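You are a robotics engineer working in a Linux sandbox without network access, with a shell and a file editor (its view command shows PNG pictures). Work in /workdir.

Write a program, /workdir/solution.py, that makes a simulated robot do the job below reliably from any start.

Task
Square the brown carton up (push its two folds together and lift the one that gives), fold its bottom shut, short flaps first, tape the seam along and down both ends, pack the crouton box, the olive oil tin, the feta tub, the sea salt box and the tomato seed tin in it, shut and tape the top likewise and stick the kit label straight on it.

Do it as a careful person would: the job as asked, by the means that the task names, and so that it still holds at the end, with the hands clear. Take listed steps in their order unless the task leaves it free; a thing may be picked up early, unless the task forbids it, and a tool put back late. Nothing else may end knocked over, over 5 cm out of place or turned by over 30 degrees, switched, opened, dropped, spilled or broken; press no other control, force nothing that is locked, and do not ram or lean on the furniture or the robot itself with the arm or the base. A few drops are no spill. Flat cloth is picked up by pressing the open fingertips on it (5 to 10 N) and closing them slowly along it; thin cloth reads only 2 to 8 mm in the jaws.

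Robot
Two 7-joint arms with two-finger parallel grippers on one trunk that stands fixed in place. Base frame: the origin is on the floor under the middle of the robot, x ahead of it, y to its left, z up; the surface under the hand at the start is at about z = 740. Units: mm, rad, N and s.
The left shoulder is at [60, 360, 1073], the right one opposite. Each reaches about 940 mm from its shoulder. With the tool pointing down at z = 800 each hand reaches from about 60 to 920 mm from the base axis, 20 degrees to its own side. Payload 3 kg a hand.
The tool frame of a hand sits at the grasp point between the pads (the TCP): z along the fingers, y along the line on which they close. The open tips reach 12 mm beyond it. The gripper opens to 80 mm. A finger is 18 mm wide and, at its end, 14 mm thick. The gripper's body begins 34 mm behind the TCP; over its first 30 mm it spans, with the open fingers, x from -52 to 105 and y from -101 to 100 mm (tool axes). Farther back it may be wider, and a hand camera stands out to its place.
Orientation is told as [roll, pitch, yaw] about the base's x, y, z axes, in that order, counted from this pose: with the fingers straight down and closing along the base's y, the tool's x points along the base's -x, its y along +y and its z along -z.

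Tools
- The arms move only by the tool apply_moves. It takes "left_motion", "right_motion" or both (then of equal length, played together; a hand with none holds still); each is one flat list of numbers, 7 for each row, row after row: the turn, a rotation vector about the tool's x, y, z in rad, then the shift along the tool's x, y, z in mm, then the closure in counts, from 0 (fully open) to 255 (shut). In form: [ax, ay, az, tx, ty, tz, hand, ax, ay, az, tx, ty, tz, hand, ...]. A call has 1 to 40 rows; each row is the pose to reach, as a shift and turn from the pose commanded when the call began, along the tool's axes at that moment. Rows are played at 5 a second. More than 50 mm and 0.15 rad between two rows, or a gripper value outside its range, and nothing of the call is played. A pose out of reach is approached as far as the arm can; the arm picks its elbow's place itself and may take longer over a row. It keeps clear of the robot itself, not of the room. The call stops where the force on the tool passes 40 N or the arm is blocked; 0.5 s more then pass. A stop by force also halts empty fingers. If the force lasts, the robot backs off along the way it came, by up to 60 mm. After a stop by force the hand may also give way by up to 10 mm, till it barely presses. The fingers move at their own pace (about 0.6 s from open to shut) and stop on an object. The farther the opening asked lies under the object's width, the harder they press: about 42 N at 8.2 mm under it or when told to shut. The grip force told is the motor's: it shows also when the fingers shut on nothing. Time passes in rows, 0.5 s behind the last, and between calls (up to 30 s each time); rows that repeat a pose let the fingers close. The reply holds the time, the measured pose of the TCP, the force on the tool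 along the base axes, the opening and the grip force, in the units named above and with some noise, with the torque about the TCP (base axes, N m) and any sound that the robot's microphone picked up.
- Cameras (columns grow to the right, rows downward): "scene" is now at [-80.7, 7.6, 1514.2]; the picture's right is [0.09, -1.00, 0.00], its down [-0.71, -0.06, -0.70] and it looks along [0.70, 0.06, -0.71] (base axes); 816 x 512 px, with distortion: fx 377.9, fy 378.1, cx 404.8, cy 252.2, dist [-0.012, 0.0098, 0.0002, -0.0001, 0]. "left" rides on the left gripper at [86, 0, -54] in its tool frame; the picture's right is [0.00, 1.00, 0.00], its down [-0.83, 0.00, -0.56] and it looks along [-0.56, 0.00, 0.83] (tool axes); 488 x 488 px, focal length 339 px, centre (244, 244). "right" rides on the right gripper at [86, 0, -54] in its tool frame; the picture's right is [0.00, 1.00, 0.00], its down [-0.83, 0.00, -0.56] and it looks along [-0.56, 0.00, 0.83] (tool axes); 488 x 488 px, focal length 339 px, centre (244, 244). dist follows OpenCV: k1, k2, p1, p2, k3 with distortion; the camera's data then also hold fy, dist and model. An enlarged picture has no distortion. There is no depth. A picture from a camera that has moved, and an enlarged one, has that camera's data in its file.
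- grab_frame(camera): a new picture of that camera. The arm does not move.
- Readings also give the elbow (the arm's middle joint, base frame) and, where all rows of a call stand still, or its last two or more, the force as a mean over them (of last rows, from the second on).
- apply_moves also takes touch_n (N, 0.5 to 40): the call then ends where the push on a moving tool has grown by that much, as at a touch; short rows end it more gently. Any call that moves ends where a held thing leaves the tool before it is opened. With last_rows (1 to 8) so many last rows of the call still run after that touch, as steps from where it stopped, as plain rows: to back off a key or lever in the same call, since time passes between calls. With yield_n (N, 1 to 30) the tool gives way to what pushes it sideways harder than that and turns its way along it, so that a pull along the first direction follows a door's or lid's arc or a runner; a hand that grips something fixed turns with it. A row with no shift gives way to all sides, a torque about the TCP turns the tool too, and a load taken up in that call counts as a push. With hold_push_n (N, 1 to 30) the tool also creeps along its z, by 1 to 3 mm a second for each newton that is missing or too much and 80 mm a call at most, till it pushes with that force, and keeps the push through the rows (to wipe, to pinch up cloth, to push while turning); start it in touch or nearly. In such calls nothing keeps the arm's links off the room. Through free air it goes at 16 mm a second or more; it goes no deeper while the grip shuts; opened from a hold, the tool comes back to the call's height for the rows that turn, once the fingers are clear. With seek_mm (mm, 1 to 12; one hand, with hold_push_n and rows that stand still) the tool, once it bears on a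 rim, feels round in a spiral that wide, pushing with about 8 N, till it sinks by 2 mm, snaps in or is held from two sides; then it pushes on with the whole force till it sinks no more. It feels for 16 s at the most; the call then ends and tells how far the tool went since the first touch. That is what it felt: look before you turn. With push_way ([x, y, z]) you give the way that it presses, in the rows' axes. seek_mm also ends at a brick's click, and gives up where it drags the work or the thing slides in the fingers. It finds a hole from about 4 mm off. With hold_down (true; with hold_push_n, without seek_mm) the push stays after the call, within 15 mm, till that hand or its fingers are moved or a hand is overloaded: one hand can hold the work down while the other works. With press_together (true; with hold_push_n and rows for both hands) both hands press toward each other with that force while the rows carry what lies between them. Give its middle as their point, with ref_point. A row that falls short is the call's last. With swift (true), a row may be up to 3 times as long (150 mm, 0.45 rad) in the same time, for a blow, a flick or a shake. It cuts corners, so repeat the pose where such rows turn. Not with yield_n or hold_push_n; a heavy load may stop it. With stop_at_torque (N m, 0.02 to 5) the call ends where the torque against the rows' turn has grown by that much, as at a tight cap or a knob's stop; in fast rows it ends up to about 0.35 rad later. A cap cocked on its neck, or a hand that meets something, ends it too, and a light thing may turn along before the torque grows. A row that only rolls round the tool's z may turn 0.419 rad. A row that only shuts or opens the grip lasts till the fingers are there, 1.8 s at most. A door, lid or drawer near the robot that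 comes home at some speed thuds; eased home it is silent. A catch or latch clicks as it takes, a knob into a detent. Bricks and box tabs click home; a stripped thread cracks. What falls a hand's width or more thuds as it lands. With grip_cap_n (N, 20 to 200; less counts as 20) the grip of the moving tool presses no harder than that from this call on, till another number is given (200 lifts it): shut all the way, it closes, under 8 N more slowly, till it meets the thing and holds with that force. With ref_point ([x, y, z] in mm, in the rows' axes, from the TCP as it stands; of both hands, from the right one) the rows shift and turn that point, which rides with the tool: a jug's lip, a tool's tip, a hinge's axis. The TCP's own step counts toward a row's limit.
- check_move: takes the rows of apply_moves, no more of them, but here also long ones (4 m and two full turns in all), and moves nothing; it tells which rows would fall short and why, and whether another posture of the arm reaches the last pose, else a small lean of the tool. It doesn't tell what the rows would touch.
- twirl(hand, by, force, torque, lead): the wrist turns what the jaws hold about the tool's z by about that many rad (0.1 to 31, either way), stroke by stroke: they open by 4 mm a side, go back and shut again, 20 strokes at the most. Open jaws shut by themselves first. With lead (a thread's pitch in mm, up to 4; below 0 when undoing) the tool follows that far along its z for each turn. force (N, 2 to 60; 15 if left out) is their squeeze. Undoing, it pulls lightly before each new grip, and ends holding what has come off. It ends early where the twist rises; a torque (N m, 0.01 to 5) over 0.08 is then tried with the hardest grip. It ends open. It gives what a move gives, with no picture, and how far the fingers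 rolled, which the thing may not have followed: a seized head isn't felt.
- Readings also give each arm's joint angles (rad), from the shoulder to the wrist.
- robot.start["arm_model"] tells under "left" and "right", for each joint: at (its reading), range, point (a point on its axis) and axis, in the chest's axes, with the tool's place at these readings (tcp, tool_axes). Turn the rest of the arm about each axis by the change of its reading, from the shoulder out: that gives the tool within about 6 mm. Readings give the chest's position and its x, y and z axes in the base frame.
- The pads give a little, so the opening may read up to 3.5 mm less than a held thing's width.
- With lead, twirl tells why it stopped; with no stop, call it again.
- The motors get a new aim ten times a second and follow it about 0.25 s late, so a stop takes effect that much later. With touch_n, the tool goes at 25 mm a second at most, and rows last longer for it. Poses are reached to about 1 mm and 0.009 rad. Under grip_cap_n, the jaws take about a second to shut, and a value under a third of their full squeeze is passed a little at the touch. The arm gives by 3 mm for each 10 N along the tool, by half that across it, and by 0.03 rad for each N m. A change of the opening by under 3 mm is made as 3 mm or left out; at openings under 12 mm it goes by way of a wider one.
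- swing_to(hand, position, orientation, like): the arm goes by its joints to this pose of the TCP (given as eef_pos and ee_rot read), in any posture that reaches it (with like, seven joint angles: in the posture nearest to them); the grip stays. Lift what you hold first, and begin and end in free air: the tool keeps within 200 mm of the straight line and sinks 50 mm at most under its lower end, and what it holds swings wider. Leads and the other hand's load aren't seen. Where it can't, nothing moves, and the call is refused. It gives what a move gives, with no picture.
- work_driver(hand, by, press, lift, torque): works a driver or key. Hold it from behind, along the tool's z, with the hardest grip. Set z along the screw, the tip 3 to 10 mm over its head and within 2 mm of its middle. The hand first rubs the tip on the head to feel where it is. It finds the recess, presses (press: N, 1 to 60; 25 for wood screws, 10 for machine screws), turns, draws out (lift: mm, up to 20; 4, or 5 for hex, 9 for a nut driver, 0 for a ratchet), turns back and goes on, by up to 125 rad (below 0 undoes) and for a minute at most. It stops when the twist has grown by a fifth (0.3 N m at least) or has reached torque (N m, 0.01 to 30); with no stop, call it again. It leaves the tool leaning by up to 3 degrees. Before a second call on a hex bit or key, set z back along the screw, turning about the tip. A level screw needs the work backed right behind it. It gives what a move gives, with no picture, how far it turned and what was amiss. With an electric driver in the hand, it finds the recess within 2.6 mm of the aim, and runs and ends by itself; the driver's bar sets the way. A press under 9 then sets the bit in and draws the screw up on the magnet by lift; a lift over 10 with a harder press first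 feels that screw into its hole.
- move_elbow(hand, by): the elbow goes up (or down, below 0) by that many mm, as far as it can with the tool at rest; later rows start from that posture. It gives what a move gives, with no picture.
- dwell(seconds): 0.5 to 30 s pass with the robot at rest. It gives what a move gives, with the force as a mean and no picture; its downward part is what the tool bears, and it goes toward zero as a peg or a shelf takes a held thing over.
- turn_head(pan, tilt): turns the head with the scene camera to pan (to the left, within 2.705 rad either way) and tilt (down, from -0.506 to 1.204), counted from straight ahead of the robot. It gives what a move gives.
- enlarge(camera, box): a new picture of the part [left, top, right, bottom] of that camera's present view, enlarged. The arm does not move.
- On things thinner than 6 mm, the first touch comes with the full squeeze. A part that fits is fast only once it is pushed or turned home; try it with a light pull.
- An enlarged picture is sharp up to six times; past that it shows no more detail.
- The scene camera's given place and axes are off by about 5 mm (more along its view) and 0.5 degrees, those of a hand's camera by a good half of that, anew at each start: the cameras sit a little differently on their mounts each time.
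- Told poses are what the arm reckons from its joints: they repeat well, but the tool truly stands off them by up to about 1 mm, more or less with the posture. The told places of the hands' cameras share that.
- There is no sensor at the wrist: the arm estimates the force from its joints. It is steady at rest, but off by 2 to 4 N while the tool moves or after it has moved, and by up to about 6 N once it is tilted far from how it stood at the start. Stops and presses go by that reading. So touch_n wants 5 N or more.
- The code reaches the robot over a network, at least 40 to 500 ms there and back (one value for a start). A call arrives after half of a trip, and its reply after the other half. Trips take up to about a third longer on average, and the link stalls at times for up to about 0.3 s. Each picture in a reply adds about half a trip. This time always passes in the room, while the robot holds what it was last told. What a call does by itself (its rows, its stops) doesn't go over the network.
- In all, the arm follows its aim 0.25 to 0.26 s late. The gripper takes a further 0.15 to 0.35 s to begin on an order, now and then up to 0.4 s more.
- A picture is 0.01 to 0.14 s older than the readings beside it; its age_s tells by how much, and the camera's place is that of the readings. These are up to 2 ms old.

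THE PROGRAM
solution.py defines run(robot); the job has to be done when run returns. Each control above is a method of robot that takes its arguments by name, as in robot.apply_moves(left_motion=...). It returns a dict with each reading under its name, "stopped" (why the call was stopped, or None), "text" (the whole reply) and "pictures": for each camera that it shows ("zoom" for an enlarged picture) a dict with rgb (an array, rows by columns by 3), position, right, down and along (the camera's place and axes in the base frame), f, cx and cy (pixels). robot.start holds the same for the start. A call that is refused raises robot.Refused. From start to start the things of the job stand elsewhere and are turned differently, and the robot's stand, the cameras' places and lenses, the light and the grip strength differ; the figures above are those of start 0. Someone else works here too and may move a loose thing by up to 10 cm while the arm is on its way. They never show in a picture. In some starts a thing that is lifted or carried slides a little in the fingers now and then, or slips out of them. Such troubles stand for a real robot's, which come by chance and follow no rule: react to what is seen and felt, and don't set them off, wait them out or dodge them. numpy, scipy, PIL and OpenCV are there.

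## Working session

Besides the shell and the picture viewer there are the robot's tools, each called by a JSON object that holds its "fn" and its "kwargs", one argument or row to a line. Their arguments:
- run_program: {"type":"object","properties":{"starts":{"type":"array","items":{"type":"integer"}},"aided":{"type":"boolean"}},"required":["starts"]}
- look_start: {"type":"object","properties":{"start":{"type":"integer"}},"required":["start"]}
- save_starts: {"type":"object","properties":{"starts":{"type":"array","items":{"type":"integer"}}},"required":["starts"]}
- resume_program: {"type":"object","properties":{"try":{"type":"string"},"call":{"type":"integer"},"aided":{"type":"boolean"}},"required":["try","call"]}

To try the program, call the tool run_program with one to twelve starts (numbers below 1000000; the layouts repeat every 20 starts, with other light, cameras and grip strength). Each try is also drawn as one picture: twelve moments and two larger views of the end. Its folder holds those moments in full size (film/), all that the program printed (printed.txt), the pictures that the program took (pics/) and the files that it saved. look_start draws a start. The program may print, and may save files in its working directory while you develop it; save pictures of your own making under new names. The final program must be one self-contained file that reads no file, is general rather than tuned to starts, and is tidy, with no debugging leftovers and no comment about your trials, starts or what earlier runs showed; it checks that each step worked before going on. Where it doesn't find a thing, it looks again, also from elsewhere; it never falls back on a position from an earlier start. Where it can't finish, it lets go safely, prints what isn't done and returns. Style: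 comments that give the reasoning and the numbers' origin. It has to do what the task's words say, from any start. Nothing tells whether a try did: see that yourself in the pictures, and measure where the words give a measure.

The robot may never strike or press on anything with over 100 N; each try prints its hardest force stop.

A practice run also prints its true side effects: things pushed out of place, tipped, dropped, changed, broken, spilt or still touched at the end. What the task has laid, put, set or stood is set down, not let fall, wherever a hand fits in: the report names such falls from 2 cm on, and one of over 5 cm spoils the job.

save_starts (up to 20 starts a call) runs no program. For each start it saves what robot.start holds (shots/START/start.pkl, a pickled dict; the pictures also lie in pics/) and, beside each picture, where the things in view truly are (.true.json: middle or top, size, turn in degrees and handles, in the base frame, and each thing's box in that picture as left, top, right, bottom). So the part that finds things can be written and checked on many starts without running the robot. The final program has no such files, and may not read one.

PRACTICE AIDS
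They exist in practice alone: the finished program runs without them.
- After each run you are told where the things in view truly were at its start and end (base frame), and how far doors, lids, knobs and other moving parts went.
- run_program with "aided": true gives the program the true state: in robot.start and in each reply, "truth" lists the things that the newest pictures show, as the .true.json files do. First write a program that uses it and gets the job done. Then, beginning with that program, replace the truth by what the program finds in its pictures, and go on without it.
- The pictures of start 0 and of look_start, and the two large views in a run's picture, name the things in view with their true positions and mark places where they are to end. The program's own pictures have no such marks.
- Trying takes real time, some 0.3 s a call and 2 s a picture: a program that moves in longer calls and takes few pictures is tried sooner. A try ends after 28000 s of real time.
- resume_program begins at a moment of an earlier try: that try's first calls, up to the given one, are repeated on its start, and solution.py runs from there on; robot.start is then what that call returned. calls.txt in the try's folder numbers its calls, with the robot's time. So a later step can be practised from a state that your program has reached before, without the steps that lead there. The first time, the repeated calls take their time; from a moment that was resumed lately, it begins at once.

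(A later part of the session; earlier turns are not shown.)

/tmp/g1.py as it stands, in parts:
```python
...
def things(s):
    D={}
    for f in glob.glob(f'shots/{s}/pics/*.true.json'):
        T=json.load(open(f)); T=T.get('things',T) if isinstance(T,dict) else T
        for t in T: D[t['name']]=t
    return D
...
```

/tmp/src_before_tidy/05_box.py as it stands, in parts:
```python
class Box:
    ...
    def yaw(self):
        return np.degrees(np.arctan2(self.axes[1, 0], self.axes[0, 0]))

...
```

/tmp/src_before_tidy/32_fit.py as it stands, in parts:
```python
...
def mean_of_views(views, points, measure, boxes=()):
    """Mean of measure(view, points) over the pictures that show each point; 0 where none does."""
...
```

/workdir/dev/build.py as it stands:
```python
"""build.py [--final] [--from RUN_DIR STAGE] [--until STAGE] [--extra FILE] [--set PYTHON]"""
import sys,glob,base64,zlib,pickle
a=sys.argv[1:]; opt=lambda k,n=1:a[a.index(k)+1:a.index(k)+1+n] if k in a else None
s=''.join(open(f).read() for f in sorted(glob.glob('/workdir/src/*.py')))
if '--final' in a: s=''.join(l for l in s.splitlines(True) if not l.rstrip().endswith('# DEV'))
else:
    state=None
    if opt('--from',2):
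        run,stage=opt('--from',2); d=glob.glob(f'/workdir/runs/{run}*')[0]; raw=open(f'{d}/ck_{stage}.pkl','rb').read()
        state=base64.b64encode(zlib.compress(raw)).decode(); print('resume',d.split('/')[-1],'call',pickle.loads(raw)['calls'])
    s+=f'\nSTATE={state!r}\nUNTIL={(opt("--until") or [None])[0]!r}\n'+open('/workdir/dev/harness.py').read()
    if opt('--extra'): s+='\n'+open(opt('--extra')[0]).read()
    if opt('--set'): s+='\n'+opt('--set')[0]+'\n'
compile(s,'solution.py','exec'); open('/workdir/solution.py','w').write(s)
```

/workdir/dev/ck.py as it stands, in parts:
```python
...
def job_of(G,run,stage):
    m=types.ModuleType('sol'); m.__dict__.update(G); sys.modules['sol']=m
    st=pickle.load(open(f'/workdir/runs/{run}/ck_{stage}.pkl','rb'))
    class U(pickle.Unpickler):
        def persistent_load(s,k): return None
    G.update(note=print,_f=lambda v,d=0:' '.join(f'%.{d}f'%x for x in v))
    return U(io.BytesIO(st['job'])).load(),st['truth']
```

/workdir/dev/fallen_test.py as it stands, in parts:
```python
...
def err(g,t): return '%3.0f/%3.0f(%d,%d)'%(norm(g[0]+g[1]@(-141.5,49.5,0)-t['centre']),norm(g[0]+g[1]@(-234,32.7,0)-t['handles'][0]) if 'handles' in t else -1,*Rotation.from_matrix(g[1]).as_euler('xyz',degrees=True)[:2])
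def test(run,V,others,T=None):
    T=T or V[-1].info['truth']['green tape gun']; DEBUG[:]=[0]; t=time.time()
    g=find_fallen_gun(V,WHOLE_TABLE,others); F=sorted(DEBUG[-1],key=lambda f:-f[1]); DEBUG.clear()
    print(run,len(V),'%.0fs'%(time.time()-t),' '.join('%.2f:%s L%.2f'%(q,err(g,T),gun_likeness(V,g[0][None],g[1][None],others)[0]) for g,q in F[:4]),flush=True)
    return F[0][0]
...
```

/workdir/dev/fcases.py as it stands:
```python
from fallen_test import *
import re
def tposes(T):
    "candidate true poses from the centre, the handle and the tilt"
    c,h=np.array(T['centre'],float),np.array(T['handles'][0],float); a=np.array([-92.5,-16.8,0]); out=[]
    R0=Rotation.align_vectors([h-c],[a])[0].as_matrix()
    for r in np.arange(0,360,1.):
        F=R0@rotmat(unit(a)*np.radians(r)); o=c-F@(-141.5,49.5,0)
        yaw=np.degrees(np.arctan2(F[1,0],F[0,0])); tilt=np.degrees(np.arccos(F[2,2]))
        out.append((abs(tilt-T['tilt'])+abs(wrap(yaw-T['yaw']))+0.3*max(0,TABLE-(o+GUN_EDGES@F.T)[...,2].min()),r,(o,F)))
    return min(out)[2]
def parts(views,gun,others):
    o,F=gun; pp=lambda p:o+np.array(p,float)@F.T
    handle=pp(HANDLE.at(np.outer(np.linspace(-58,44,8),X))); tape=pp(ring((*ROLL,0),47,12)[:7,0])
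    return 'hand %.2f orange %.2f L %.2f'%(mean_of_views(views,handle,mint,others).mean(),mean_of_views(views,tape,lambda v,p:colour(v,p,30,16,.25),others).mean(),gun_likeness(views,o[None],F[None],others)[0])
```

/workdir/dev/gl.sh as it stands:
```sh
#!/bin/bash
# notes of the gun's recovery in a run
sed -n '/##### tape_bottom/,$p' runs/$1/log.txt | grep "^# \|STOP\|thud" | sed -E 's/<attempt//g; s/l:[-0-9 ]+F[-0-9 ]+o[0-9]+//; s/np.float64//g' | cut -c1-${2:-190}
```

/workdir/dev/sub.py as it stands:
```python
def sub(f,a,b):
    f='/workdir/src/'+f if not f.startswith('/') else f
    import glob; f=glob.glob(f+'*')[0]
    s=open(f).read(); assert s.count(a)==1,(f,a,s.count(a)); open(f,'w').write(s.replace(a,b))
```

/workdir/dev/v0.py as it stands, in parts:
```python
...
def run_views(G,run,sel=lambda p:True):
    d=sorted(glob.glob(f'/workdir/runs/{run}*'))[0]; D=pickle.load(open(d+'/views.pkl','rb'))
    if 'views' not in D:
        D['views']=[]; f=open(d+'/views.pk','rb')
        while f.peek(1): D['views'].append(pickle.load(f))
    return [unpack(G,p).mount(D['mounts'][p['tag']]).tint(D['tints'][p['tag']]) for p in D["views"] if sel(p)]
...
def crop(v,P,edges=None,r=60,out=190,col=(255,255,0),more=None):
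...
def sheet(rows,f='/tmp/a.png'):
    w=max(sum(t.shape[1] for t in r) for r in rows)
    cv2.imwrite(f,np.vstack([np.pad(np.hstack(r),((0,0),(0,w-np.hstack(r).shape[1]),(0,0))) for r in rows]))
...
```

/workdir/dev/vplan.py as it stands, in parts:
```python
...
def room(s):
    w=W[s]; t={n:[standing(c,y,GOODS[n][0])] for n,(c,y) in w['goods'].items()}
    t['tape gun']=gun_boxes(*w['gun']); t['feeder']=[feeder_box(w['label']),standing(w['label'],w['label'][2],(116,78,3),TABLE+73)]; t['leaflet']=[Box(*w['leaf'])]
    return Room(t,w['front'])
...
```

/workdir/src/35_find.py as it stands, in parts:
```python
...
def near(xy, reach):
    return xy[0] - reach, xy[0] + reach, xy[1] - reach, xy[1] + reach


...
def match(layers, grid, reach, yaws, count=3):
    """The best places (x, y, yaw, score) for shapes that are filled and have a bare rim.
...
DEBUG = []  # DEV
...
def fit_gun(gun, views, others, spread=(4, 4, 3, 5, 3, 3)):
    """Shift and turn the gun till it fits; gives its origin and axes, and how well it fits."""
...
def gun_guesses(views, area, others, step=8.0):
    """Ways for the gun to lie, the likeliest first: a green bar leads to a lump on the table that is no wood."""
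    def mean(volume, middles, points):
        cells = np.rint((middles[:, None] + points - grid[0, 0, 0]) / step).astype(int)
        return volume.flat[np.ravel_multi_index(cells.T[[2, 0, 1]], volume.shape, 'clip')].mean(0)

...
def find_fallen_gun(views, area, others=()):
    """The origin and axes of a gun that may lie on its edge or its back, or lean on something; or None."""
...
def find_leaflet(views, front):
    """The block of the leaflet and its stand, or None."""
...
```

View /tmp/a.png

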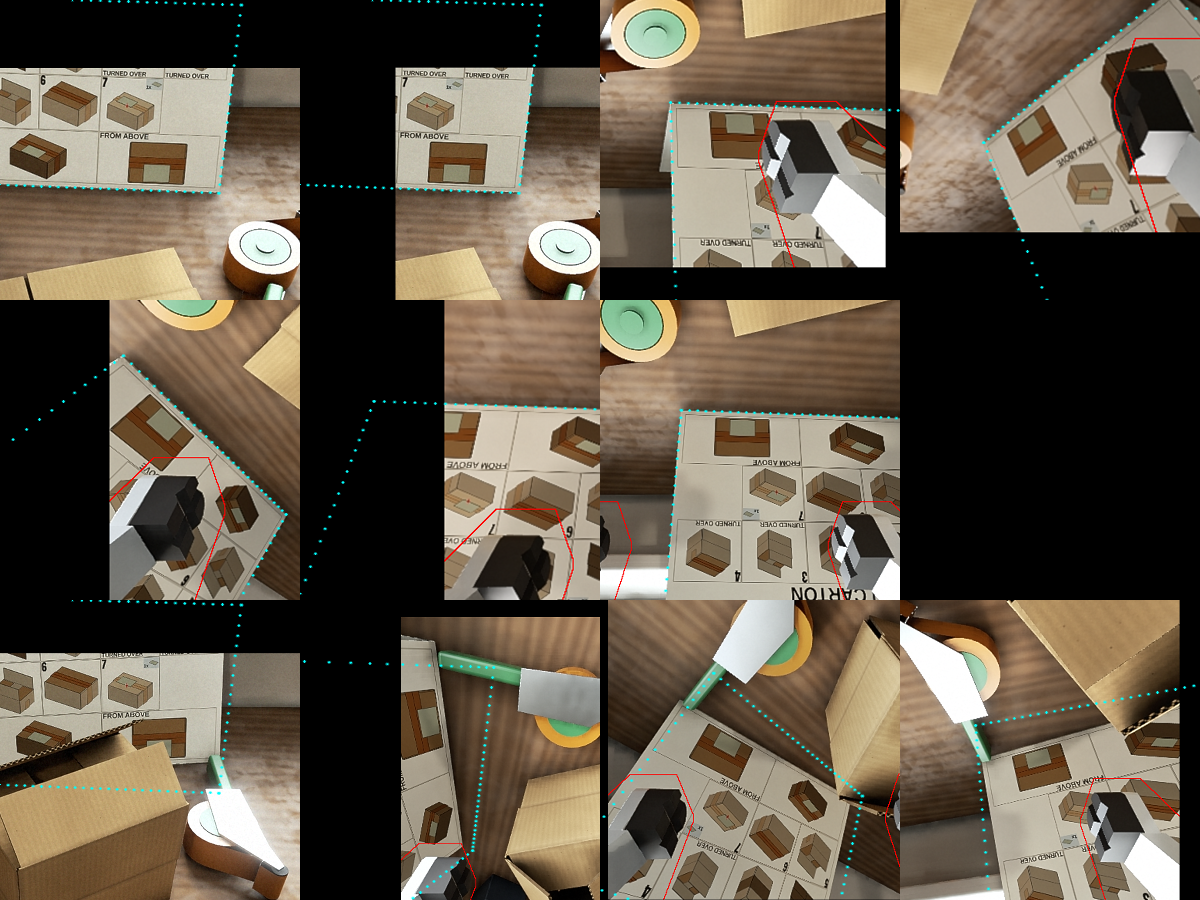

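```bash
cd /workdir; cat > /tmp/t.py <<'EOF'
from fcases import *
import glob,os
for run in ['110_start6','110_start13','109_start6','109_start1','109_start11','109_start13']:
    job,_=job_of(G,run,'tape_bottom'); b=job.room.things.get('leaflet',[None])[0]
    log=open(f'/workdir/runs/{run}/log.txt').read().split('\n')
    calls=[int(l.split()[0]) for l in log if re.match(r'\d+ scene<.*overview<find_lost_gun',l)]
    firsts=[c for c in calls if c-1 not in calls][:3]
    for c in firsts:
        V=run_views(G,run,lambda p:c-1<=p['call']<=c+5)
        t=time.time(); n=find_leaflet(V,job.room.front)
        print(run,c,len(V),b.centre.round(),round(b.yaw(),1),'->',n and (n.centre.round(),round(n.yaw(),1)),'%.1fs'%(time.time()-t))
EOF
./py /tmp/t.py | cut -c1-1500; grep -n "find_lost_gun" runs/110_start6/log.txt | head -5 | cut -c1-100; grep -n "def best_fit" -A14 src/35_find.py
```

```text
110_start6 203 5 [909. -67. 847.] -3.1 -> None 0.1s
110_start6 232 5 [909. -67. 847.] -3.1 -> None 0.1s
110_start6 262 5 [909. -67. 847.] -3.1 -> None 0.1s
110_start13 217 5 [ 868. -108.  847.] 0.3 -> (array([ 958., -102.,  847.]), np.float64(-0.5)) 0.1s
110_start13 266 5 [ 868. -108.  847.] 0.3 -> (array([ 963., -103.,  847.]), np.float64(-2.1)) 0.1s
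110_start13 321 5 [ 868. -108.  847.] 0.3 -> (array([ 958., -102.,  847.]), np.float64(-0.5)) 0.1s
109_start6 203 5 [910. -67. 847.] -3.1 -> (array([1038., -172.,  847.]), np.float64(-2.6)) 0.1s
109_start6 259 5 [910. -67. 847.] -3.1 -> (array([1038., -172.,  847.]), np.float64(-2.2)) 0.1s
109_start6 379 5 [910. -67. 847.] -3.1 -> (array([1022.,  138.,  847.]), np.float64(-2.4)) 0.1s
109_start1 181 5 [829.  42. 847.] 5.5 -> (array([986.,  24., 847.]), np.float64(6.3)) 0.1s
109_start1 231 5 [829.  42. 847.] 5.5 -> (array([985.,  24., 847.]), np.float64(5.8)) 0.1s
109_start1 817 5 [829.  42. 847.] 5.5 -> (array([988., -41., 847.]), np.float64(2.3)) 0.1s
109_start11 190 5 [818.  -9. 847.] 0.1 -> None 0.1s
109_start11 229 5 [818.  -9. 847.] 0.1 -> None 0.1s
109_start11 888 5 [818.  -9. 847.] 0.1 -> (array([844.,  15., 847.]), np.float64(6.5)) 0.2s
109_start13 183 5 [ 868. -108.  847.] 0.2 -> (array([ 957., -101.,  847.]), np.float64(-0.0)) 0.1s
109_start13 222 5 [ 868. -108.  847.] 0.2 -> (array([ 964., -103.,  847.]), np.float64(-2.4)) 0.1s
109_start13 272 5 [ 868. -108.  847.] 0.2 -> (array([ 991., -341.,  847.]), np.float64(-5.3)) 0.1s
215:199 swing<travel<go<find_lost_gun<find_again<take_gun<put_gun_back<both<attempt<tape<attempt t36
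216:200 move<travel<go<find_lost_gun<find_again<take_gun<put_gun_back<both<attempt<tape<attempt t363
217:201 swing<travel<go<find_lost_gun<find_again<take_gun<put_gun_back<both<attempt<tape<attempt t36
218:202 move<travel<go<find_lost_gun<find_again<take_gun<put_gun_back<both<attempt<tape<attempt t366
219:203 scene<overview<find_lost_gun<find_again<take_gun<put_gun_back<both<attempt<tape<attempt 
58:def best_fit(model, places, spread, views, others, least, turns=(0,), pitch=7.0):
59-    """The numbers (x, y, yaw) of the place where both colour and edges agree best, or None; and how well."""
60-    best, top = None, 0
61-    for place, extra in itertools.product(places, turns):
62-        x, quality = fit(model, np.add(place[:3], (0, 0, extra)), spread, views, others, pitch)
63-        filled = max(p[3] * (norm(x[:2] - p[:2]) < 40) for p in places)
64-        if DEBUG: DEBUG.append((quality, filled))  # DEV
65-        if quality > least and quality * min(filled / 0.2, 1) > top:
66-            best, top = x, quality * min(filled / 0.2, 1)
67-    return best, top
68-
69-
70-DEBUG = []  # DEV
71-
72-
```

```bash
cd /workdir; cat > /tmp/e.py <<'EOF'
from sub import sub
sub('67_', """    area, examined = (job.room.front - 100, job.room.front + 670, -760, 400), []
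""", """    area, examined = (job.room.front - 100, job.room.front + 670, -760, 400), []
    blocks = job.blocks('leaflet')  # a falling gun can push the leaflet away and lie in its place
""")
sub('67_', "gun_guesses(views, area, job.blocks())]", "gun_guesses(views, area, blocks)]")
sub('67_', "np.clip(near(spot, 260), -900, area[1]), job.blocks())", "np.clip(near(spot, 260), -900, area[1]), blocks)")
sub('67_', "fit_gun(gun, views, job.blocks('tape gun'), spread)", "fit_gun(gun, views, job.blocks('tape gun', 'leaflet'), spread)")
EOF
./py /tmp/e.py
cat > /tmp/t.py <<'EOF'
from fcases import *
import glob,os
for run,n in (('110_start6',1),('109_start13',3),('109_start11',1)):
    job,_=job_of(G,run,'tape_bottom')
    log=open(f'/workdir/runs/{run}/log.txt').read().split('\n')
    calls=[int(l.split()[0]) for l in log if re.match(r'\d+ scene<.*views_round<find_lost_gun',l)][:n]
    hands=[int(l.split()[0]) for l in log if re.match(r'\d+ hand<.*views_round<find_lost_gun',l)]
    for c in calls:
        V=run_views(G,run,lambda p:p['call']==c or (p['call'] in hands and c<p['call']<c+22))
        T=next(v.info['truth']['green tape gun'] for v in V[::-1] if 'green tape gun' in v.info['truth'])
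        test(run,V,job.blocks('tape gun','leaflet'),T)
EOF
./py /tmp/t.py | cut -c1-1500
```

```text
110_start6 5 14s 0.62:  1/  1(179,-3) L0.80 0.62:  1/  1(179,-3) L0.80
109_start13 3 9s 0.63:  3/  2(179,-3) L0.92 0.63:  3/  2(179,-3) L0.92
109_start13 5 11s 0.20:241/308(-155,26) L0.66 0.12:239/292(-65,24) L0.40
109_start13 3 8s 0.11:106/126(-35,5) L0.32 0.11:112/134(-36,6) L0.32
109_start11 3 9s 0.74:  2/  2(0,0) L0.90 0.73:  2/  3(0,0) L0.90
```

```bash
cd /workdir; cat > /tmp/t.py <<'EOF'
from fcases import *
import glob,os
for run,n in (('109_start13',3),):
    job,_=job_of(G,run,'tape_bottom')
    log=open(f'/workdir/runs/{run}/log.txt').read().split('\n')
    calls=[int(l.split()[0]) for l in log if re.match(r'\d+ scene<.*views_round<find_lost_gun',l)][:n]
    hands=[int(l.split()[0]) for l in log if re.match(r'\d+ hand<.*views_round<find_lost_gun',l)]
    rows=[]
    for c in calls[1:]:
        V=run_views(G,run,lambda p:p['call']==c or (p['call'] in hands and c<p['call']<c+22))
        T=next(v.info['truth']['green tape gun'] for v in V[::-1] if 'green tape gun' in v.info['truth'])
        print(c,[v.info['call'] for v in V],T['centre'])
        area=np.clip(near(np.array(T['centre']),260),-900,job.room.front+670)
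        for o in (job.blocks('tape gun'),job.blocks('tape gun','leaflet')):
            DEBUG[:]=[0]; g=find_fallen_gun(V,area,o); F=sorted(DEBUG[-1],key=lambda f:-f[1]); DEBUG.clear()
            print('  ',' '.join('%.2f:%s'%(q,err(g,T)) for g,q in F[:2]))
        rows.append([crop(v,np.array(T['centre']),None,200,240) for v in V])
    sheet(rows)
EOF
./py /tmp/t.py | cut -c1-1500; grep -n "^WHOLE_TABLE" src/*.py
```

```text
229 [229, 234, 238, 242, 246] [855.0, -495.0, 767.0]
   0.61:  3/  2(179,-3) 0.61:  3/  3(179,-3)
   0.61:  3/  2(179,-3) 0.61:  3/  3(179,-3)
279 [279, 283, 287] [927.0, -414.0, 767.0]
   0.63:  2/  1(178,-3) 0.63:  2/  1(178,-3)
   0.32:  2/  1(178,-3) 0.32:  2/  2(178,-3)
src/35_find.py:14:WHOLE_TABLE = (220, 900, -760, 760)
```

```bash
cd /workdir; cat > /tmp/e.py <<'EOF'
from sub import sub
sub('67_', """    blocks = job.blocks('leaflet')  # a falling gun can push the leaflet away and lie in its place
""", "")
sub('67_', "gun_guesses(views, area, blocks)]", "gun_guesses(views, area, job.blocks())]")
sub('67_', "np.clip(near(spot, 260), -900, area[1]), blocks)", "np.clip(near(spot, 260), -900, area[1]), job.blocks())")
sub('67_', "fit_gun(gun, views, job.blocks('tape gun', 'leaflet'), spread)", "fit_gun(gun, views, job.blocks('tape gun'), spread)")
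sub('35_', """    return (mean_of_views(views, handle, mint, others).mean(1) * (0.3 + 0.7 * (total + 1.4) / (count + 2))
            * np.minimum(1, 0.4 + 2 * orange))
""", """    # A falling gun can push away what seems to hide it.
    green = np.maximum(mean_of_views(views, handle, mint, others), mean_of_views(views, handle, mint)).mean(1)
    return green * (0.3 + 0.7 * (total + 1.4) / (count + 2)) * np.minimum(1, 0.4 + 2 * orange)
""")
EOF
./py /tmp/e.py
cat > /tmp/t.py <<'EOF'
from fcases import *
import glob,os,multiprocessing as mp
cv2.setNumThreads(1)
def one(a):
    run,c,hands=a
    job,_=job_of(G,run,'tape_bottom')
    V=run_views(G,run,lambda p:p['call']==c or (p['call'] in hands and c<p['call']<c+22))
    T=next((v.info['truth']['green tape gun'] for v in V[::-1] if 'green tape gun' in v.info['truth']),None)
    if T is None: return 'no truth'
    area=np.clip(near(np.array(T['centre']),260),-900,job.room.front+670)
    DEBUG[:]=[0]; g=find_fallen_gun(V,area,job.blocks('tape gun')); F=sorted(DEBUG[-1],key=lambda f:-f[1]); DEBUG.clear()
    return f'{run} {c} {len(V)} '+' '.join('%.2f:%s'%(q,err(g,T)) for g,q in F[:2])
C=[]
for run,n in (('110_start6',7),('109_start13',3),('110_start13',4),('109_start1',2),('109_start11',2),('109_start6',2)):
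    log=open(f'/workdir/runs/{run}/log.txt').read().split('\n')
    calls=[int(l.split()[0]) for l in log if re.match(r'\d+ scene<.*views_round<find_lost_gun',l)][:n]
    hands=[int(l.split()[0]) for l in log if re.match(r'\d+ hand<.*views_round<find_lost_gun',l)]
    C+=[(run,c,hands) for c in calls]
with mp.Pool(2) as p:
    for r in p.map(one,C,1): print(r)
EOF
./py /tmp/t.py | cut -c1-200
```

```text
110_start6 210 5 0.64:  1/  1(179,-3) 0.63:  1/  1(179,-3)
110_start6 239 5 0.63:  1/  2(178,-3) 0.63:  2/  2(178,-3)
110_start6 269 3 0.64:  1/  1(178,-2) 0.63:  2/  1(178,-2)
110_start6 281 5 0.63:  2/  1(179,-3) 0.63:  1/  1(179,-3)
110_start6 312 2 0.68:  6/ 15(178,-8) 0.66: 11/ 25(178,-11)
110_start6 327 5 0.64:  1/  2(178,-3) 0.64:  1/  2(178,-3)
110_start6 356 5 0.80: 31/ 67(-156,-24) 0.80: 61/ 57(-160,-27)
109_start13 190 3 0.63:  3/  2(179,-3) 0.63:  3/  3(179,-3)
109_start13 229 5 0.61:  3/  2(179,-3) 0.61:  3/  3(179,-3)
109_start13 279 3 0.63:  2/  1(178,-3) 0.63:  2/  1(178,-3)
110_start13 224 5 0.56:  1/  2(178,-3) 0.56:  1/  2(178,-3)
110_start13 273 5 0.55:  1/  2(178,-3) 0.55:  1/  3(178,-3)
110_start13 328 5 0.61:  3/  6(-89,-19) 0.61:  3/  6(-89,-19)
110_start13 377 5 0.63:  3/  4(-89,25) 0.62:  3/  4(-89,25)
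109_start1 188 5 0.63:  1/  3(0,-1) 0.62:  1/  3(0,0)
109_start1 238 5 0.64:  1/  2(0,-1) 0.64:  1/  2(0,-1)
109_start11 197 3 0.74:  2/  3(0,0) 0.74:  2/  3(0,0)
109_start11 236 3 0.72:  3/  3(-1,0) 0.72:  3/  3(-1,0)
109_start6 210 5 0.58:  1/  2(-89,-21) 0.58:  1/  2(-89,-21)
109_start6 266 5 0.72:  1/  3(0,-1) 0.71:  1/  3(0,-1)
```

```bash
cd /workdir; ./py dev/build.py --extra x/drop3.py --set "SEED=3;TRIPS=(1,1);IN_TAPING=0;SHOVE=1"
```

```text
(no output)
```

{"fn": "run_program", "kwargs": {
  "starts": [6,4,9,17],
  "aided": true
}}

```text
start 6: the program ran to its end; ended at 2431 s after 1474 calls; force stops 0; side effects: none; picture: runs/111_start6/film.png
truly, at the start (base frame, mm): brown carton middle [439.0, 71.0, 742.0], turned -76.0 degrees; crouton box middle [488.0, 268.0, 760.0], turned 18.0 degrees; brown carton inside top [395.0, 61.0, 828.0], turned -76.0 degrees; olive oil tin middle [455.0, 385.0, 756.0], turned 98.0 degrees; feta tub middle [560.0, 428.0, 758.0], turned 161.0 degrees; sea salt box middle [661.0, 156.0, 756.0], turned -101.0 degrees; tomato seed tin middle [422.0, -479.0, 751.0], turned -116.0 degrees; kit label middle [695.0, 320.0, 815.0], turned -115.0 degrees; brown carton back top flap middle [570.0, -72.0, 752.0], turned to 0.0 degrees (shut 90.0, open 0.0); brown carton back wall middle [478.0, -94.0, 752.0], turned to 178.0 degrees (shut 90.0, open 0.0); brown carton back bottom flap middle [387.0, -116.0, 752.0], turned to 0.0 degrees (shut 90.0, open 0.0); brown carton front top flap middle [530.0, 93.0, 742.0], turned to 0.0 degrees (shut 90.0, open 0.0); green tape gun middle [564.0, -299.0, 769.0], turned -20.0 degrees; brown carton left top flap middle [518.0, 126.0, 749.0], turned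 to 0.0 degrees (shut 90.0, open 0.0); brown carton left wall middle [430.0, 105.0, 749.0], turned to 2.0 degrees (shut 90.0, open 0.0); folded green t-shirt middle [516.0, 635.0, 771.0], turned -89.0 degrees
truly, at the end (base frame, mm): brown carton middle [539.0, 265.0, 792.0], turned -102.0 degrees; crouton box middle [497.0, 366.0, 767.0], turned 167.0 degrees; sea salt box middle [480.0, 275.0, 795.0], turned 170.0 degrees; tomato seed tin middle [478.0, 274.0, 822.0], turned -11.0 degrees; kit label middle [695.0, 320.0, 815.0], turned -115.0 degrees; brown carton right top flap middle [437.0, 206.0, 841.0], turned to 87.3 degrees (shut 90.0, open 0.0); brown carton front top flap middle [512.0, 271.0, 876.0], turned to 40.3 degrees (shut 90.0, open 0.0); brown carton right wall middle [428.0, 164.0, 792.0], turned to 89.8 degrees (shut 90.0, open 0.0); brown carton back top flap middle [401.0, 295.0, 872.0], turned to 48.5 degrees (shut 90.0, open 0.0); green tape gun middle [564.0, -299.0, 769.0], turned -19.0 degrees; brown carton left top flap middle [471.0, 360.0, 841.0], turned to 87.1 degrees (shut 90.0, open 0.0); brown carton back wall middle [369.0, 301.0, 792.0], turned to 90.2 degrees (shut 90.0, open 0.0); brown carton front bottom flap middle [497.0, 274.0, 742.0], turned to 90.0 degrees (shut 90.0, open 0.0); brown carton back bottom flap middle [411.0, 292.0, 742.0], turned to 90.0 degrees (shut 90.0, open 0.0); leaflet middle [895.0, -65.0, 873.0], turned -91.0 degrees; label feeder middle [719.0, 309.0, 777.0], turned -115.0 degrees
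truly, parts that move: brown carton back top flap turns from 90 (shut) to 0 (open) degrees: 0 at the start, -0.1 to 90.3 on the way, 48.5 at the end; brown carton back wall turns from 90 (shut) to 0 (open) degrees: 178 at the start, 45 to 178 on the way, 90.2 at the end; brown carton back bottom flap turns from 90 (shut) to 0 (open) degrees: 0 at the start, 0 to 90.3 on the way, 90 at the end; brown carton front top flap turns from 90 (shut) to 0 (open) degrees: 0 at the start, -1.2 to 90.3 on the way, 40.3 at the end; brown carton left top flap turns from 90 (shut) to 0 (open) degrees: 0 at the start, 0 to 98.7 on the way, 87.1 at the end; brown carton left wall turns from 90 (shut) to 0 (open) degrees: 2 at the start, 2 to 135 on the way, 89.8 at the end; brown carton right bottom flap turns from 90 (shut) to 0 (open) degrees: -0 at the start, -0 to 100.1 on the way, 89.7 at the end; brown carton right wall turns from 90 (shut) to 0 (open) degrees: 2 at the start, 2 to 135 on the way, 89.8 at the end
FAILED in tape_top call 1463 Unfinished('cannot find the carton') ['attempt:1877', 'tape:3104', 'tape:2700', 'look_at_carton:1978', 'see_carton:1969']
calls 1464 refused 10 t 2423.6 wall 2274

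start 4: the program ran to its end; ended at 1753 s after 1125 calls; force stops 0; side effects: none; picture: runs/111_start4/film.png
truly, at the start (base frame, mm): crouton box middle [308.0, 208.0, 760.0], turned 171.0 degrees; brown carton inside top [374.0, 5.0, 828.0], turned -90.0 degrees; olive oil tin middle [323.0, 390.0, 756.0], turned 52.0 degrees; feta tub middle [449.0, 220.0, 758.0], turned -157.0 degrees; sea salt box middle [461.0, 337.0, 756.0], turned -136.0 degrees; tomato seed tin middle [303.0, -574.0, 751.0], turned -4.0 degrees; kit label middle [554.0, 250.0, 815.0], turned -90.0 degrees; leaflet middle [793.0, -110.0, 873.0], turned -90.0 degrees; brown carton back top flap middle [513.0, -165.0, 752.0], turned to 0.0 degrees (shut 90.0, open 0.0); label feeder middle [580.0, 250.0, 777.0], turned -90.0 degrees; brown carton back wall middle [419.0, -165.0, 752.0], turned to 178.0 degrees (shut 90.0, open 0.0); brown carton front top flap middle [513.0, 5.0, 742.0], turned to 0.0 degrees (shut 90.0, open 0.0); brown carton left top flap middle [509.0, 40.0, 749.0], turned to 0.0 degrees (shut 90.0, open 0.0); brown carton left wall middle [419.0, 40.0, 749.0], turned to 2.0 degrees (shut 90.0, open 0.0); green tape gun middle [448.0, -406.0, 769.0], turned 2.0 degrees; brown carton back bottom flap middle [325.0, -165.0, 752.0], turned to 0.0 degrees (shut 90.0, open 0.0)
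truly, at the end (base frame, mm): brown carton middle [594.0, -63.0, 792.0], turned -70.0 degrees; kit label middle [476.0, -112.0, 845.0], turned -160.0 degrees; folded green t-shirt middle [416.0, 585.0, 771.0], turned -89.0 degrees; folded green t-shirt middle [419.0, 589.0, 750.0], turned -91.0 degrees; planter pot middle [419.0, -695.0, 769.0], turned -90.0 degrees; green tape gun middle [449.0, -406.0, 769.0], turned 2.0 degrees; chive seedling middle [544.0, -708.0, 794.0], turned -90.0 degrees; planter pot middle [419.0, -781.0, 769.0], turned -90.0 degrees; basil seedling middle [544.0, -780.0, 791.0], turned -90.0 degrees
truly, parts that move: brown carton back top flap turns from 90 (shut) to 0 (open) degrees: 0 at the start, 0 to 90.3 on the way, 90.2 at the end; brown carton back wall turns from 90 (shut) to 0 (open) degrees: 178 at the start, 45 to 178 on the way, 90 at the end; brown carton front top flap turns from 90 (shut) to 0 (open) degrees: 0 at the start, -3.1 to 90.3 on the way, 90.1 at the end; brown carton left top flap turns from 90 (shut) to 0 (open) degrees: 0 at the start, 0 to 100 on the way, 89.9 at the end; brown carton left wall turns from 90 (shut) to 0 (open) degrees: 2 at the start, 2 to 135 on the way, 90 at the end; brown carton back bottom flap turns from 90 (shut) to 0 (open) degrees: 0 at the start, 0 to 90.3 on the way, 90 at the end; brown carton right wall turns from 90 (shut) to 0 (open) degrees: 2 at the start, 2 to 135 on the way, 90 at the end; brown carton right top flap turns from 90 (shut) to 0 (open) degrees: -0 at the start, -0 to 99 on the way, 89.9 at the end
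ALL DONE
calls 1116 refused 9 t 1752.5 wall 1751

start 9: the program ran to its end; ended at 1150 s after 704 calls; force stops 0; side effects: none; picture: runs/111_start9/film.png
truly, at the start (base frame, mm): brown carton middle [529.0, 152.0, 742.0], turned -73.0 degrees; crouton box middle [418.0, 368.0, 760.0], turned -11.0 degrees; brown carton inside top [487.0, 139.0, 828.0], turned -73.0 degrees; olive oil tin middle [629.0, 536.0, 756.0], turned -41.0 degrees; feta tub middle [414.0, 465.0, 758.0], turned -56.0 degrees; sea salt box middle [588.0, 373.0, 756.0], turned 86.0 degrees; tomato seed tin middle [461.0, -409.0, 751.0], turned 2.0 degrees; kit label middle [720.0, 395.0, 815.0], turned -126.0 degrees; brown carton back bottom flap middle [489.0, -38.0, 752.0], turned to 0.0 degrees (shut 90.0, open 0.0); brown carton back wall middle [579.0, -11.0, 752.0], turned to 178.0 degrees (shut 90.0, open 0.0); green tape gun middle [537.0, -224.0, 769.0], turned 23.0 degrees; brown carton front bottom flap middle [439.0, 125.0, 742.0], turned to 0.0 degrees (shut 90.0, open 0.0); brown carton back top flap middle [668.0, 17.0, 752.0], turned to 0.0 degrees (shut 90.0, open 0.0); brown carton left bottom flap middle [433.0, 159.0, 749.0], turned to 0.0 degrees (shut 90.0, open 0.0); brown carton left wall middle [519.0, 185.0, 749.0], turned to 2.0 degrees (shut 90.0, open 0.0); brown carton left top flap middle [605.0, 212.0, 749.0], turned to 0.0 degrees (shut 90.0, open 0.0)
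truly, at the end (base frame, mm): brown carton middle [499.0, 113.0, 876.0], turned -49.0 degrees; crouton box middle [418.0, 368.0, 760.0], turned -11.0 degrees; olive oil tin middle [629.0, 536.0, 756.0], turned -41.0 degrees; feta tub middle [414.0, 465.0, 758.0], turned -56.0 degrees; sea salt box middle [588.0, 373.0, 756.0], turned 86.0 degrees; tomato seed tin middle [461.0, -409.0, 751.0], turned 2.0 degrees; kit label middle [720.0, 395.0, 815.0], turned -126.0 degrees; planter pot middle [519.0, -717.0, 769.0], turned -90.0 degrees; planter pot middle [519.0, -631.0, 769.0], turned -90.0 degrees; purple basil seedling middle [644.0, -702.0, 791.0], turned -90.0 degrees; basil seedling middle [644.0, -630.0, 791.0], turned -90.0 degrees; planter pot middle [519.0, -545.0, 769.0], turned -90.0 degrees; chive seedling middle [644.0, -558.0, 794.0], turned -90.0 degrees; brown carton left wall middle [484.0, 262.0, 876.0], turned to 89.8 degrees (shut 90.0, open 0.0); seedling holder middle [644.0, -630.0, 754.0], turned -90.0 degrees; brown carton left bottom flap middle [512.0, 229.0, 925.0], turned to 87.4 degrees (shut 90.0, open 0.0)
truly, parts that move: brown carton back bottom flap turns from 90 (shut) to 0 (open) degrees: 0 at the start, 0 to 90.3 on the way, 45.2 at the end; brown carton back wall turns from 90 (shut) to 0 (open) degrees: 178 at the start, 45 to 178 on the way, 90.2 at the end; brown carton front bottom flap turns from 90 (shut) to 0 (open) degrees: 0 at the start, -0.3 to 90.3 on the way, 50.8 at the end; brown carton back top flap turns from 90 (shut) to 0 (open) degrees: 0 at the start, 0 to 2.6 on the way, 1.2 at the end; brown carton left bottom flap turns from 90 (shut) to 0 (open) degrees: 0 at the start, 0 to 100.5 on the way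, 87.4 at the end; brown carton left wall turns from 90 (shut) to 0 (open) degrees: 2 at the start, 2 to 135 on the way, 89.8 at the end; brown carton left top flap turns from 90 (shut) to 0 (open) degrees: 0 at the start, 0 to 0 on the way, 0 at the end; brown carton front top flap turns from 90 (shut) to 0 (open) degrees: 0 at the start, -1.3 to 0.9 on the way, -1 at the end
FAILED in tape_bottom call 701 Unfinished('cannot find the tape gun') ['attempt:1877', 'tape:3097', 'attempt:1877', 'both:3096', 'put_gun_back:2563', 'take_gun:2547', 'find_again:1928', 'find_lost_gun:2374']
calls 702 refused 2 t 1141.5 wall 1166

start 17: the program ran to its end; ended at 1607 s after 1045 calls; force stops 0; side effects: none; picture: runs/111_start17/film.png
truly, at the start (base frame, mm): brown carton middle [500.0, 13.0, 742.0], turned -89.0 degrees; crouton box middle [500.0, 380.0, 760.0], turned 73.0 degrees; brown carton inside top [455.0, 12.0, 828.0], turned -89.0 degrees; olive oil tin middle [652.0, 407.0, 756.0], turned -177.0 degrees; feta tub middle [573.0, 205.0, 758.0], turned 180.0 degrees; sea salt box middle [402.0, 381.0, 756.0], turned -8.0 degrees; tomato seed tin middle [601.0, -519.0, 751.0], turned 91.0 degrees; kit label middle [736.0, 265.0, 815.0], turned -71.0 degrees; brown carton back wall middle [503.0, -157.0, 752.0], turned to 178.0 degrees (shut 90.0, open 0.0); brown carton back top flap middle [596.0, -156.0, 752.0], turned to 0.0 degrees (shut 90.0, open 0.0); brown carton back bottom flap middle [409.0, -159.0, 752.0], turned to 0.0 degrees (shut 90.0, open 0.0); brown carton front top flap middle [594.0, 14.0, 742.0], turned to 0.0 degrees (shut 90.0, open 0.0); brown carton left wall middle [499.0, 48.0, 749.0], turned to 2.0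 degrees (shut 90.0, open 0.0); brown carton left top flap middle [589.0, 49.0, 749.0], turned to 0.0 degrees (shut 90.0, open 0.0); brown carton front bottom flap middle [406.0, 11.0, 742.0], turned to 0.0 degrees (shut 90.0, open 0.0); brown carton left bottom flap middle [409.0, 46.0, 749.0], turned to 0.0 degrees (shut 90.0, open 0.0)
truly, at the end (base frame, mm): brown carton middle [694.0, -8.0, 792.0], turned -65.0 degrees; kit label middle [582.0, -68.0, 845.0], turned -155.0 degrees; folded green t-shirt middle [516.0, 635.0, 771.0], turned -89.0 degrees; planter pot middle [519.0, -645.0, 769.0], turned -90.0 degrees; folded green t-shirt middle [519.0, 640.0, 750.0], turned -91.0 degrees; planter pot middle [519.0, -731.0, 769.0], turned -90.0 degrees; chive seedling middle [644.0, -658.0, 794.0], turned -90.0 degrees; green tape gun middle [529.0, -335.0, 769.0], turned -9.0 degrees; basil seedling middle [644.0, -730.0, 791.0], turned -90.0 degrees
truly, parts that move: brown carton back wall turns from 90 (shut) to 0 (open) degrees: 178 at the start, 45 to 178 on the way, 90.1 at the end; brown carton back top flap turns from 90 (shut) to 0 (open) degrees: 0 at the start, -0.2 to 90.3 on the way, 90.1 at the end; brown carton back bottom flap turns from 90 (shut) to 0 (open) degrees: 0 at the start, -0.1 to 90.3 on the way, 90 at the end; brown carton front top flap turns from 90 (shut) to 0 (open) degrees: 0 at the start, -1.5 to 90.3 on the way, 90.1 at the end; brown carton left wall turns from 90 (shut) to 0 (open) degrees: 2 at the start, 2 to 135 on the way, 89.9 at the end; brown carton left top flap turns from 90 (shut) to 0 (open) degrees: 0 at the start, 0 to 97.4 on the way, 89.9 at the end; brown carton front bottom flap turns from 90 (shut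) to 0 (open) degrees: 0 at the start, -0.3 to 90.3 on the way, 90 at the end; brown carton left bottom flap turns from 90 (shut) to 0 (open) degrees: 0 at the start, -0.1 to 98.3 on the way, 89.7 at the end
ALL DONE
calls 1035 refused 10 t 1607.2 wall 1626
```

```bash
cd /workdir; sed -n '/##### tape_top/,$p' runs/111_start6/log.txt | grep "^# \|STOP\|thud\|snap" | sed -E 's/<attempt//g; s/np.float64//g' | cut -c1-200 | tail -60; echo; dev/gl.sh 111_start9 | head -50
```

```text
# gun 563 -300 769 0 0 -20 true [563.0, -300.0, 769.0] -20.0 0
# carry gun right 0 [(6, '474 -286 -40', set()), (6, '474 -286 -40', set())]
# #### drop
# glimpse 554 -353 794 0.42
# gun 553 -331 768 1 -1 -40 true [554.0, -330.0, 769.0] -40.0 0
# carry gun right 0 [(6, '474 -286 -40', set()), (6, '474 -286 -40', set()), (6, '474 -286 -40', set()), (6, '474 -286 -40', set())]
# glimpse 540 -359 799 0.42
# gun 553 -330 769 1 -1 -40 true [553.0, -330.0, 769.0] -39.0 0
# carry gun right 0 [(6, '474 -286 -40', set()), (6, '474 -286 -40', set()), (6, '474 -286 -40', set()), (6, '474 -286 -40', set())]
# glimpse 540 -359 807 0.43
# gun 554 -331 768 1 -1 -40 true [554.0, -330.0, 769.0] -40.0 0
# carry gun right 0 [(6, '474 -286 -40', set()), (6, '474 -286 -40', set()), (6, '474 -286 -40', set()), (6, '474 -286 -40', set())]
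# glimpse 540 -359 799 0.41
# gun 553 -331 769 1 -1 -40 true [553.0, -330.0, 769.0] -39.0 0
# carry gun right 0 [(6, '474 -286 -40', set()), (6, '474 -286 -40', set()), (6, '474 -286 -40', set()), (6, '474 -286 -40', set())]
# glimpse 554 -353 794 0.40
# gun 553 -329 768 1 -1 -40 true [553.0, -328.0, 769.0] -40.0 0
# carry gun right 0 [(6, '474 -286 -40', set()), (6, '474 -286 -40', set()), (6, '474 -286 -40', set()), (6, '474 -286 -40', set())]
# gun 395 -242 769 0 0 140 true [553.0, -328.0, 769.0] -40.0 0
# carry gun right 0 [(9, '474 -316 -20', set()), (9, '474 -316 -20', set())]
# gun 555 -331 769 0 0 -40 true [553.0, -328.0, 769.0] -40.0 0
# #### home 1 0 0 -20.0 0
# carton 532 -36 26.1 -0.2 49 47 86 87 False q0.60 TRUE C 609 2 792 y-64 t90 bbf=90 btf=51 bw=90 fbf=90 ftf=46 lbf=90 ltf=87 lw=90 rbf=90 rtf=87 rw=90
# #### shove 572 -23 28
# carton 532 -37 26.1 -0.3 50 47 86 87 False q0.59 TRUE C 609 2 792 y-64 t90 bbf=90 btf=51 bw=90 fbf=90 ftf=46 lbf=90 ltf=87 lw=90 rbf=90 rtf=87 rw=90
# slide back 532 -37 26 572 -23 28 [((-0.14), 0, -12), ((-0.24), 0, -35), ((-0.14), 180, 12), ((0.02), 180, 35), ((0.27), 180, 55)]
# carton not there q0.36
# carton 545 -39 28.0 -0.3 50 35 86 89 False q0.62 TRUE C 622 3 792 y-62 t90 bbf=90 btf=50 bw=90 fbf=90 ftf=36 lbf=90 ltf=87 lw=90 rbf=90 rtf=87 rw=90
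# gun 563 -300 769 0 0 -20 true [564.0, -300.0, 769.0] -20.0 0
# carry gun right 0 [(9, '444 -286 -20', set()), (9, '474 -316 -20', set())]
# glimpse 528 -319 799 0.48
# gun 537 -299 768 1 -1 -19 true [537.0, -298.0, 769.0] -19.0 0
# carton 546 -38 28.2 -0.2 50 37 86 90 False q0.57 TRUE C 622 3 792 y-62 t90 bbf=90 btf=50 bw=90 fbf=90 ftf=36 lbf=90 ltf=87 lw=90 rbf=90 rtf=87 rw=90
# gun grip 0.6 0.2 0.2 q0.60
# gun off 0.2 0.8 -0.1 | handle -1.1 0.0 0.8 True
# held -174.8 80.2 F -1 3 -3 T 0.0 0.0 -0.3 | -6 0 18 0 True
# wall -125.0 -45.0 F -2 -3 -5 T -0.8 -0.3 -0.5 | -6 0 18 1 False
# corner -105.0 9.5 F -1 -10 3 T -1.4 -0.5 -0.3 | -4 -0 16 2 False
# top -105.0 9.5 F -1 -10 3 T -1.4 -0.5 -0.3 | -4 -0 16 2 False
# end 112.0 9.5 F -2 2 -2 T -0.2 -0.4 -0.5 | 1 1 -2 2 False
# held 112.0 24.0 F 0 1 -3 T 0.1 -0.0 -0.3 | 0 -0 -1 2 False
# wall 125.0 -14.0 F -1 5 8 T -1.5 -0.1 -0.6 | 1 -0 -1 0 False
# wall 125.0 -32.0 F -0 4 1 T -0.8 -0.0 -1.0 | 1 -0 -1 0 False
1413 move<lay_tape<tape<tape t2350.5 l:604 -54 847 F 1 0 -1 o17 r:415 187 924 F -4 3 8 o26 heard: snap
# wall 125.0 -47.0 F -1 6 5 T -0.9 -0.2 -1.0 | 1 -0 -1 0 True
# wall 125.0 -52.0 F -1 3 6 T -0.9 0.1 -0.8 | 1 -0 -1 0 False
# wall 125.0 -56.0 F -3 5 4 T -0.6 -0.3 -0.6 | 1 -0 -1 0 False
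# -28 125.0 -56.0 F 0 4 -5 T 0.0 -0.2 -0.6 | 1 -0 -1 0 False
# carton not there q0.13
# carton 641 96 -2.5 -0.9 48 49 100 86 False q0.17 TRUE C 539 265 792 y-102 t90 bbf=90 btf=48 bw=90 fbf=90 ftf=40 lbf=90 ltf=87 lw=90 rbf=90 rtf=87 rw=90
# FAILED in tape_top call 1463 Unfinished('cannot find the carton') ['attempt:1877', 'tape:3104', 'tape:2700', 'look_at_carton:1978', 'see_carton:1969']

# gun 539 -225 769 0 0 23 true [537.0, -224.0, 769.0] 23.0 0
# #### drop
190 _take<swing<travel<go<_trip<both<tape t327.1  r:629 -120 1073 F 1 -2 -1 o0 heard: thud [tape at 704 -184 767 y-79 t176]
# AGAIN both (right hand): the held thing left the tool ['both:3095', '_trip:3084', 'go:1896', 'travel:541', '<genexpr>:541', 'swing:517']
# glimpse 648 -140 837 0.46
# gun 716 -178 768 -178 -2 -81 true [717.0, -176.0, 767.0] -83.0 176
# carry gun right 2 []
# drag gun 711 -215 811 -78 -78 0
# glimpse 628 -249 788 0.69
# gun 647 -244 767 179 -4 -83 true [645.0, -244.0, 767.0] -83.0 176
# carry gun right 2 [(11, '493 -276 43', set())]
# refit gun q0.63
# glimpse 529 -208 837 0.45
# gun 534 -199 817 -90 26 74 true [533.0, -199.0, 817.0] 74.0 90
# carry gun right 3 [(0, '463 -276 23', set()), (0, '463 -276 23', set()), (0, '463 -276 23', set()), (0, '463 -276 23', set())]
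# refit gun q0.62
# glimpse 536 -267 772 0.62
# gun 540 -260 770 0 -0 15 true [539.0, -259.0, 769.0] 15.0 0
# #### home -1 -1 0 23.0 0
# carton not there q0.16
# carton 609 135 47.7 -0.6 51 46 87 87 False q0.57 TRUE C 549 72 876 y-42 t90 bbf=45 btf=2 bw=90 fbf=52 ftf=-1 lbf=88 lw=90 rbf=87 rw=90
# AGAIN tape no posture of the right arm fits ['tape:3098', 'look_at_carton:1977', 'go:1896', 'travel:530']
# gun 538 -226 769 0 0 23 true [537.0, -227.0, 769.0] 23.0 0
# #### drop
438 _take<move<travel<go<put_gun_back<both<tape t727.0  r:513 -254 884 F 2 -2 -0 o0 heard: thud [tape at 535 -272 769 y17 t0]
# AGAIN both (right hand): the held thing left the tool ['both:3096', 'put_gun_back:2565', 'go:1896', 'travel:546', 'move:448']
# glimpse 544 -275 764 0.80
# gun 536 -273 769 0 -1 17 true [535.0, -272.0, 769.0] 17.0 0
# #### home -1 -0 0 23.0 0
# AGAIN tape no posture of the right arm fits ['tape:3098', 'look_at_carton:1977', 'go:1896', 'travel:530']
# gun 538 -226 769 0 0 23 true [537.0, -226.0, 769.0] 23.0 0
510 move<nudge<grasp_gun<take_gun<_trip<both<tape t841.3  r:513 -257 804 F 1 -2 -1 o0 STOP stopped in row 4 (right hand): the held thing left the tool; the commanded pose is now the measured
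# AGAIN both (right hand): the held thing left the tool ['both:3095', '_trip:3082', 'take_gun:2551', 'grasp_gun:2423', 'nudge:481', 'move:448']
# glimpse 538 -232 772 0.82
# gun 538 -230 770 0 -1 24 true [537.0, -229.0, 769.0] 24.0 0
# #### drop
571 _take<swing<travel<go<put_gun_back<both<tape t944.3  r:702 30 1136 F 0 -2 -1 o0 heard: thud [brown at 499 113 876 y-49 t90 d65] [tape at 781 183 769 y-114 t0]
# AGAIN both (right hand): the held thing left the tool ['both:3096', 'put_gun_back:2565', 'go:1896', 'travel:541', '<genexpr>:541', 'swing:517']
# glimpse 696 196 830 0.40
# glimpse 824 291 784 0.54
# glimpse 696 383 866 0.16
# glimpse 761 163 860 0.71
# glimpse 590 -828 835 0.32
# glimpse 813 308 790 0.67
# glimpse 453 -740 825 0.12
# FAILED in tape_bottom call 701 Unfinished('cannot find the tape gun') ['attempt:1877', 'tape:3097', 'attempt:1877', 'both:3096', 'put_gun_back:2563', 'take_gun:2547', 'find_again:1928', 'f
```

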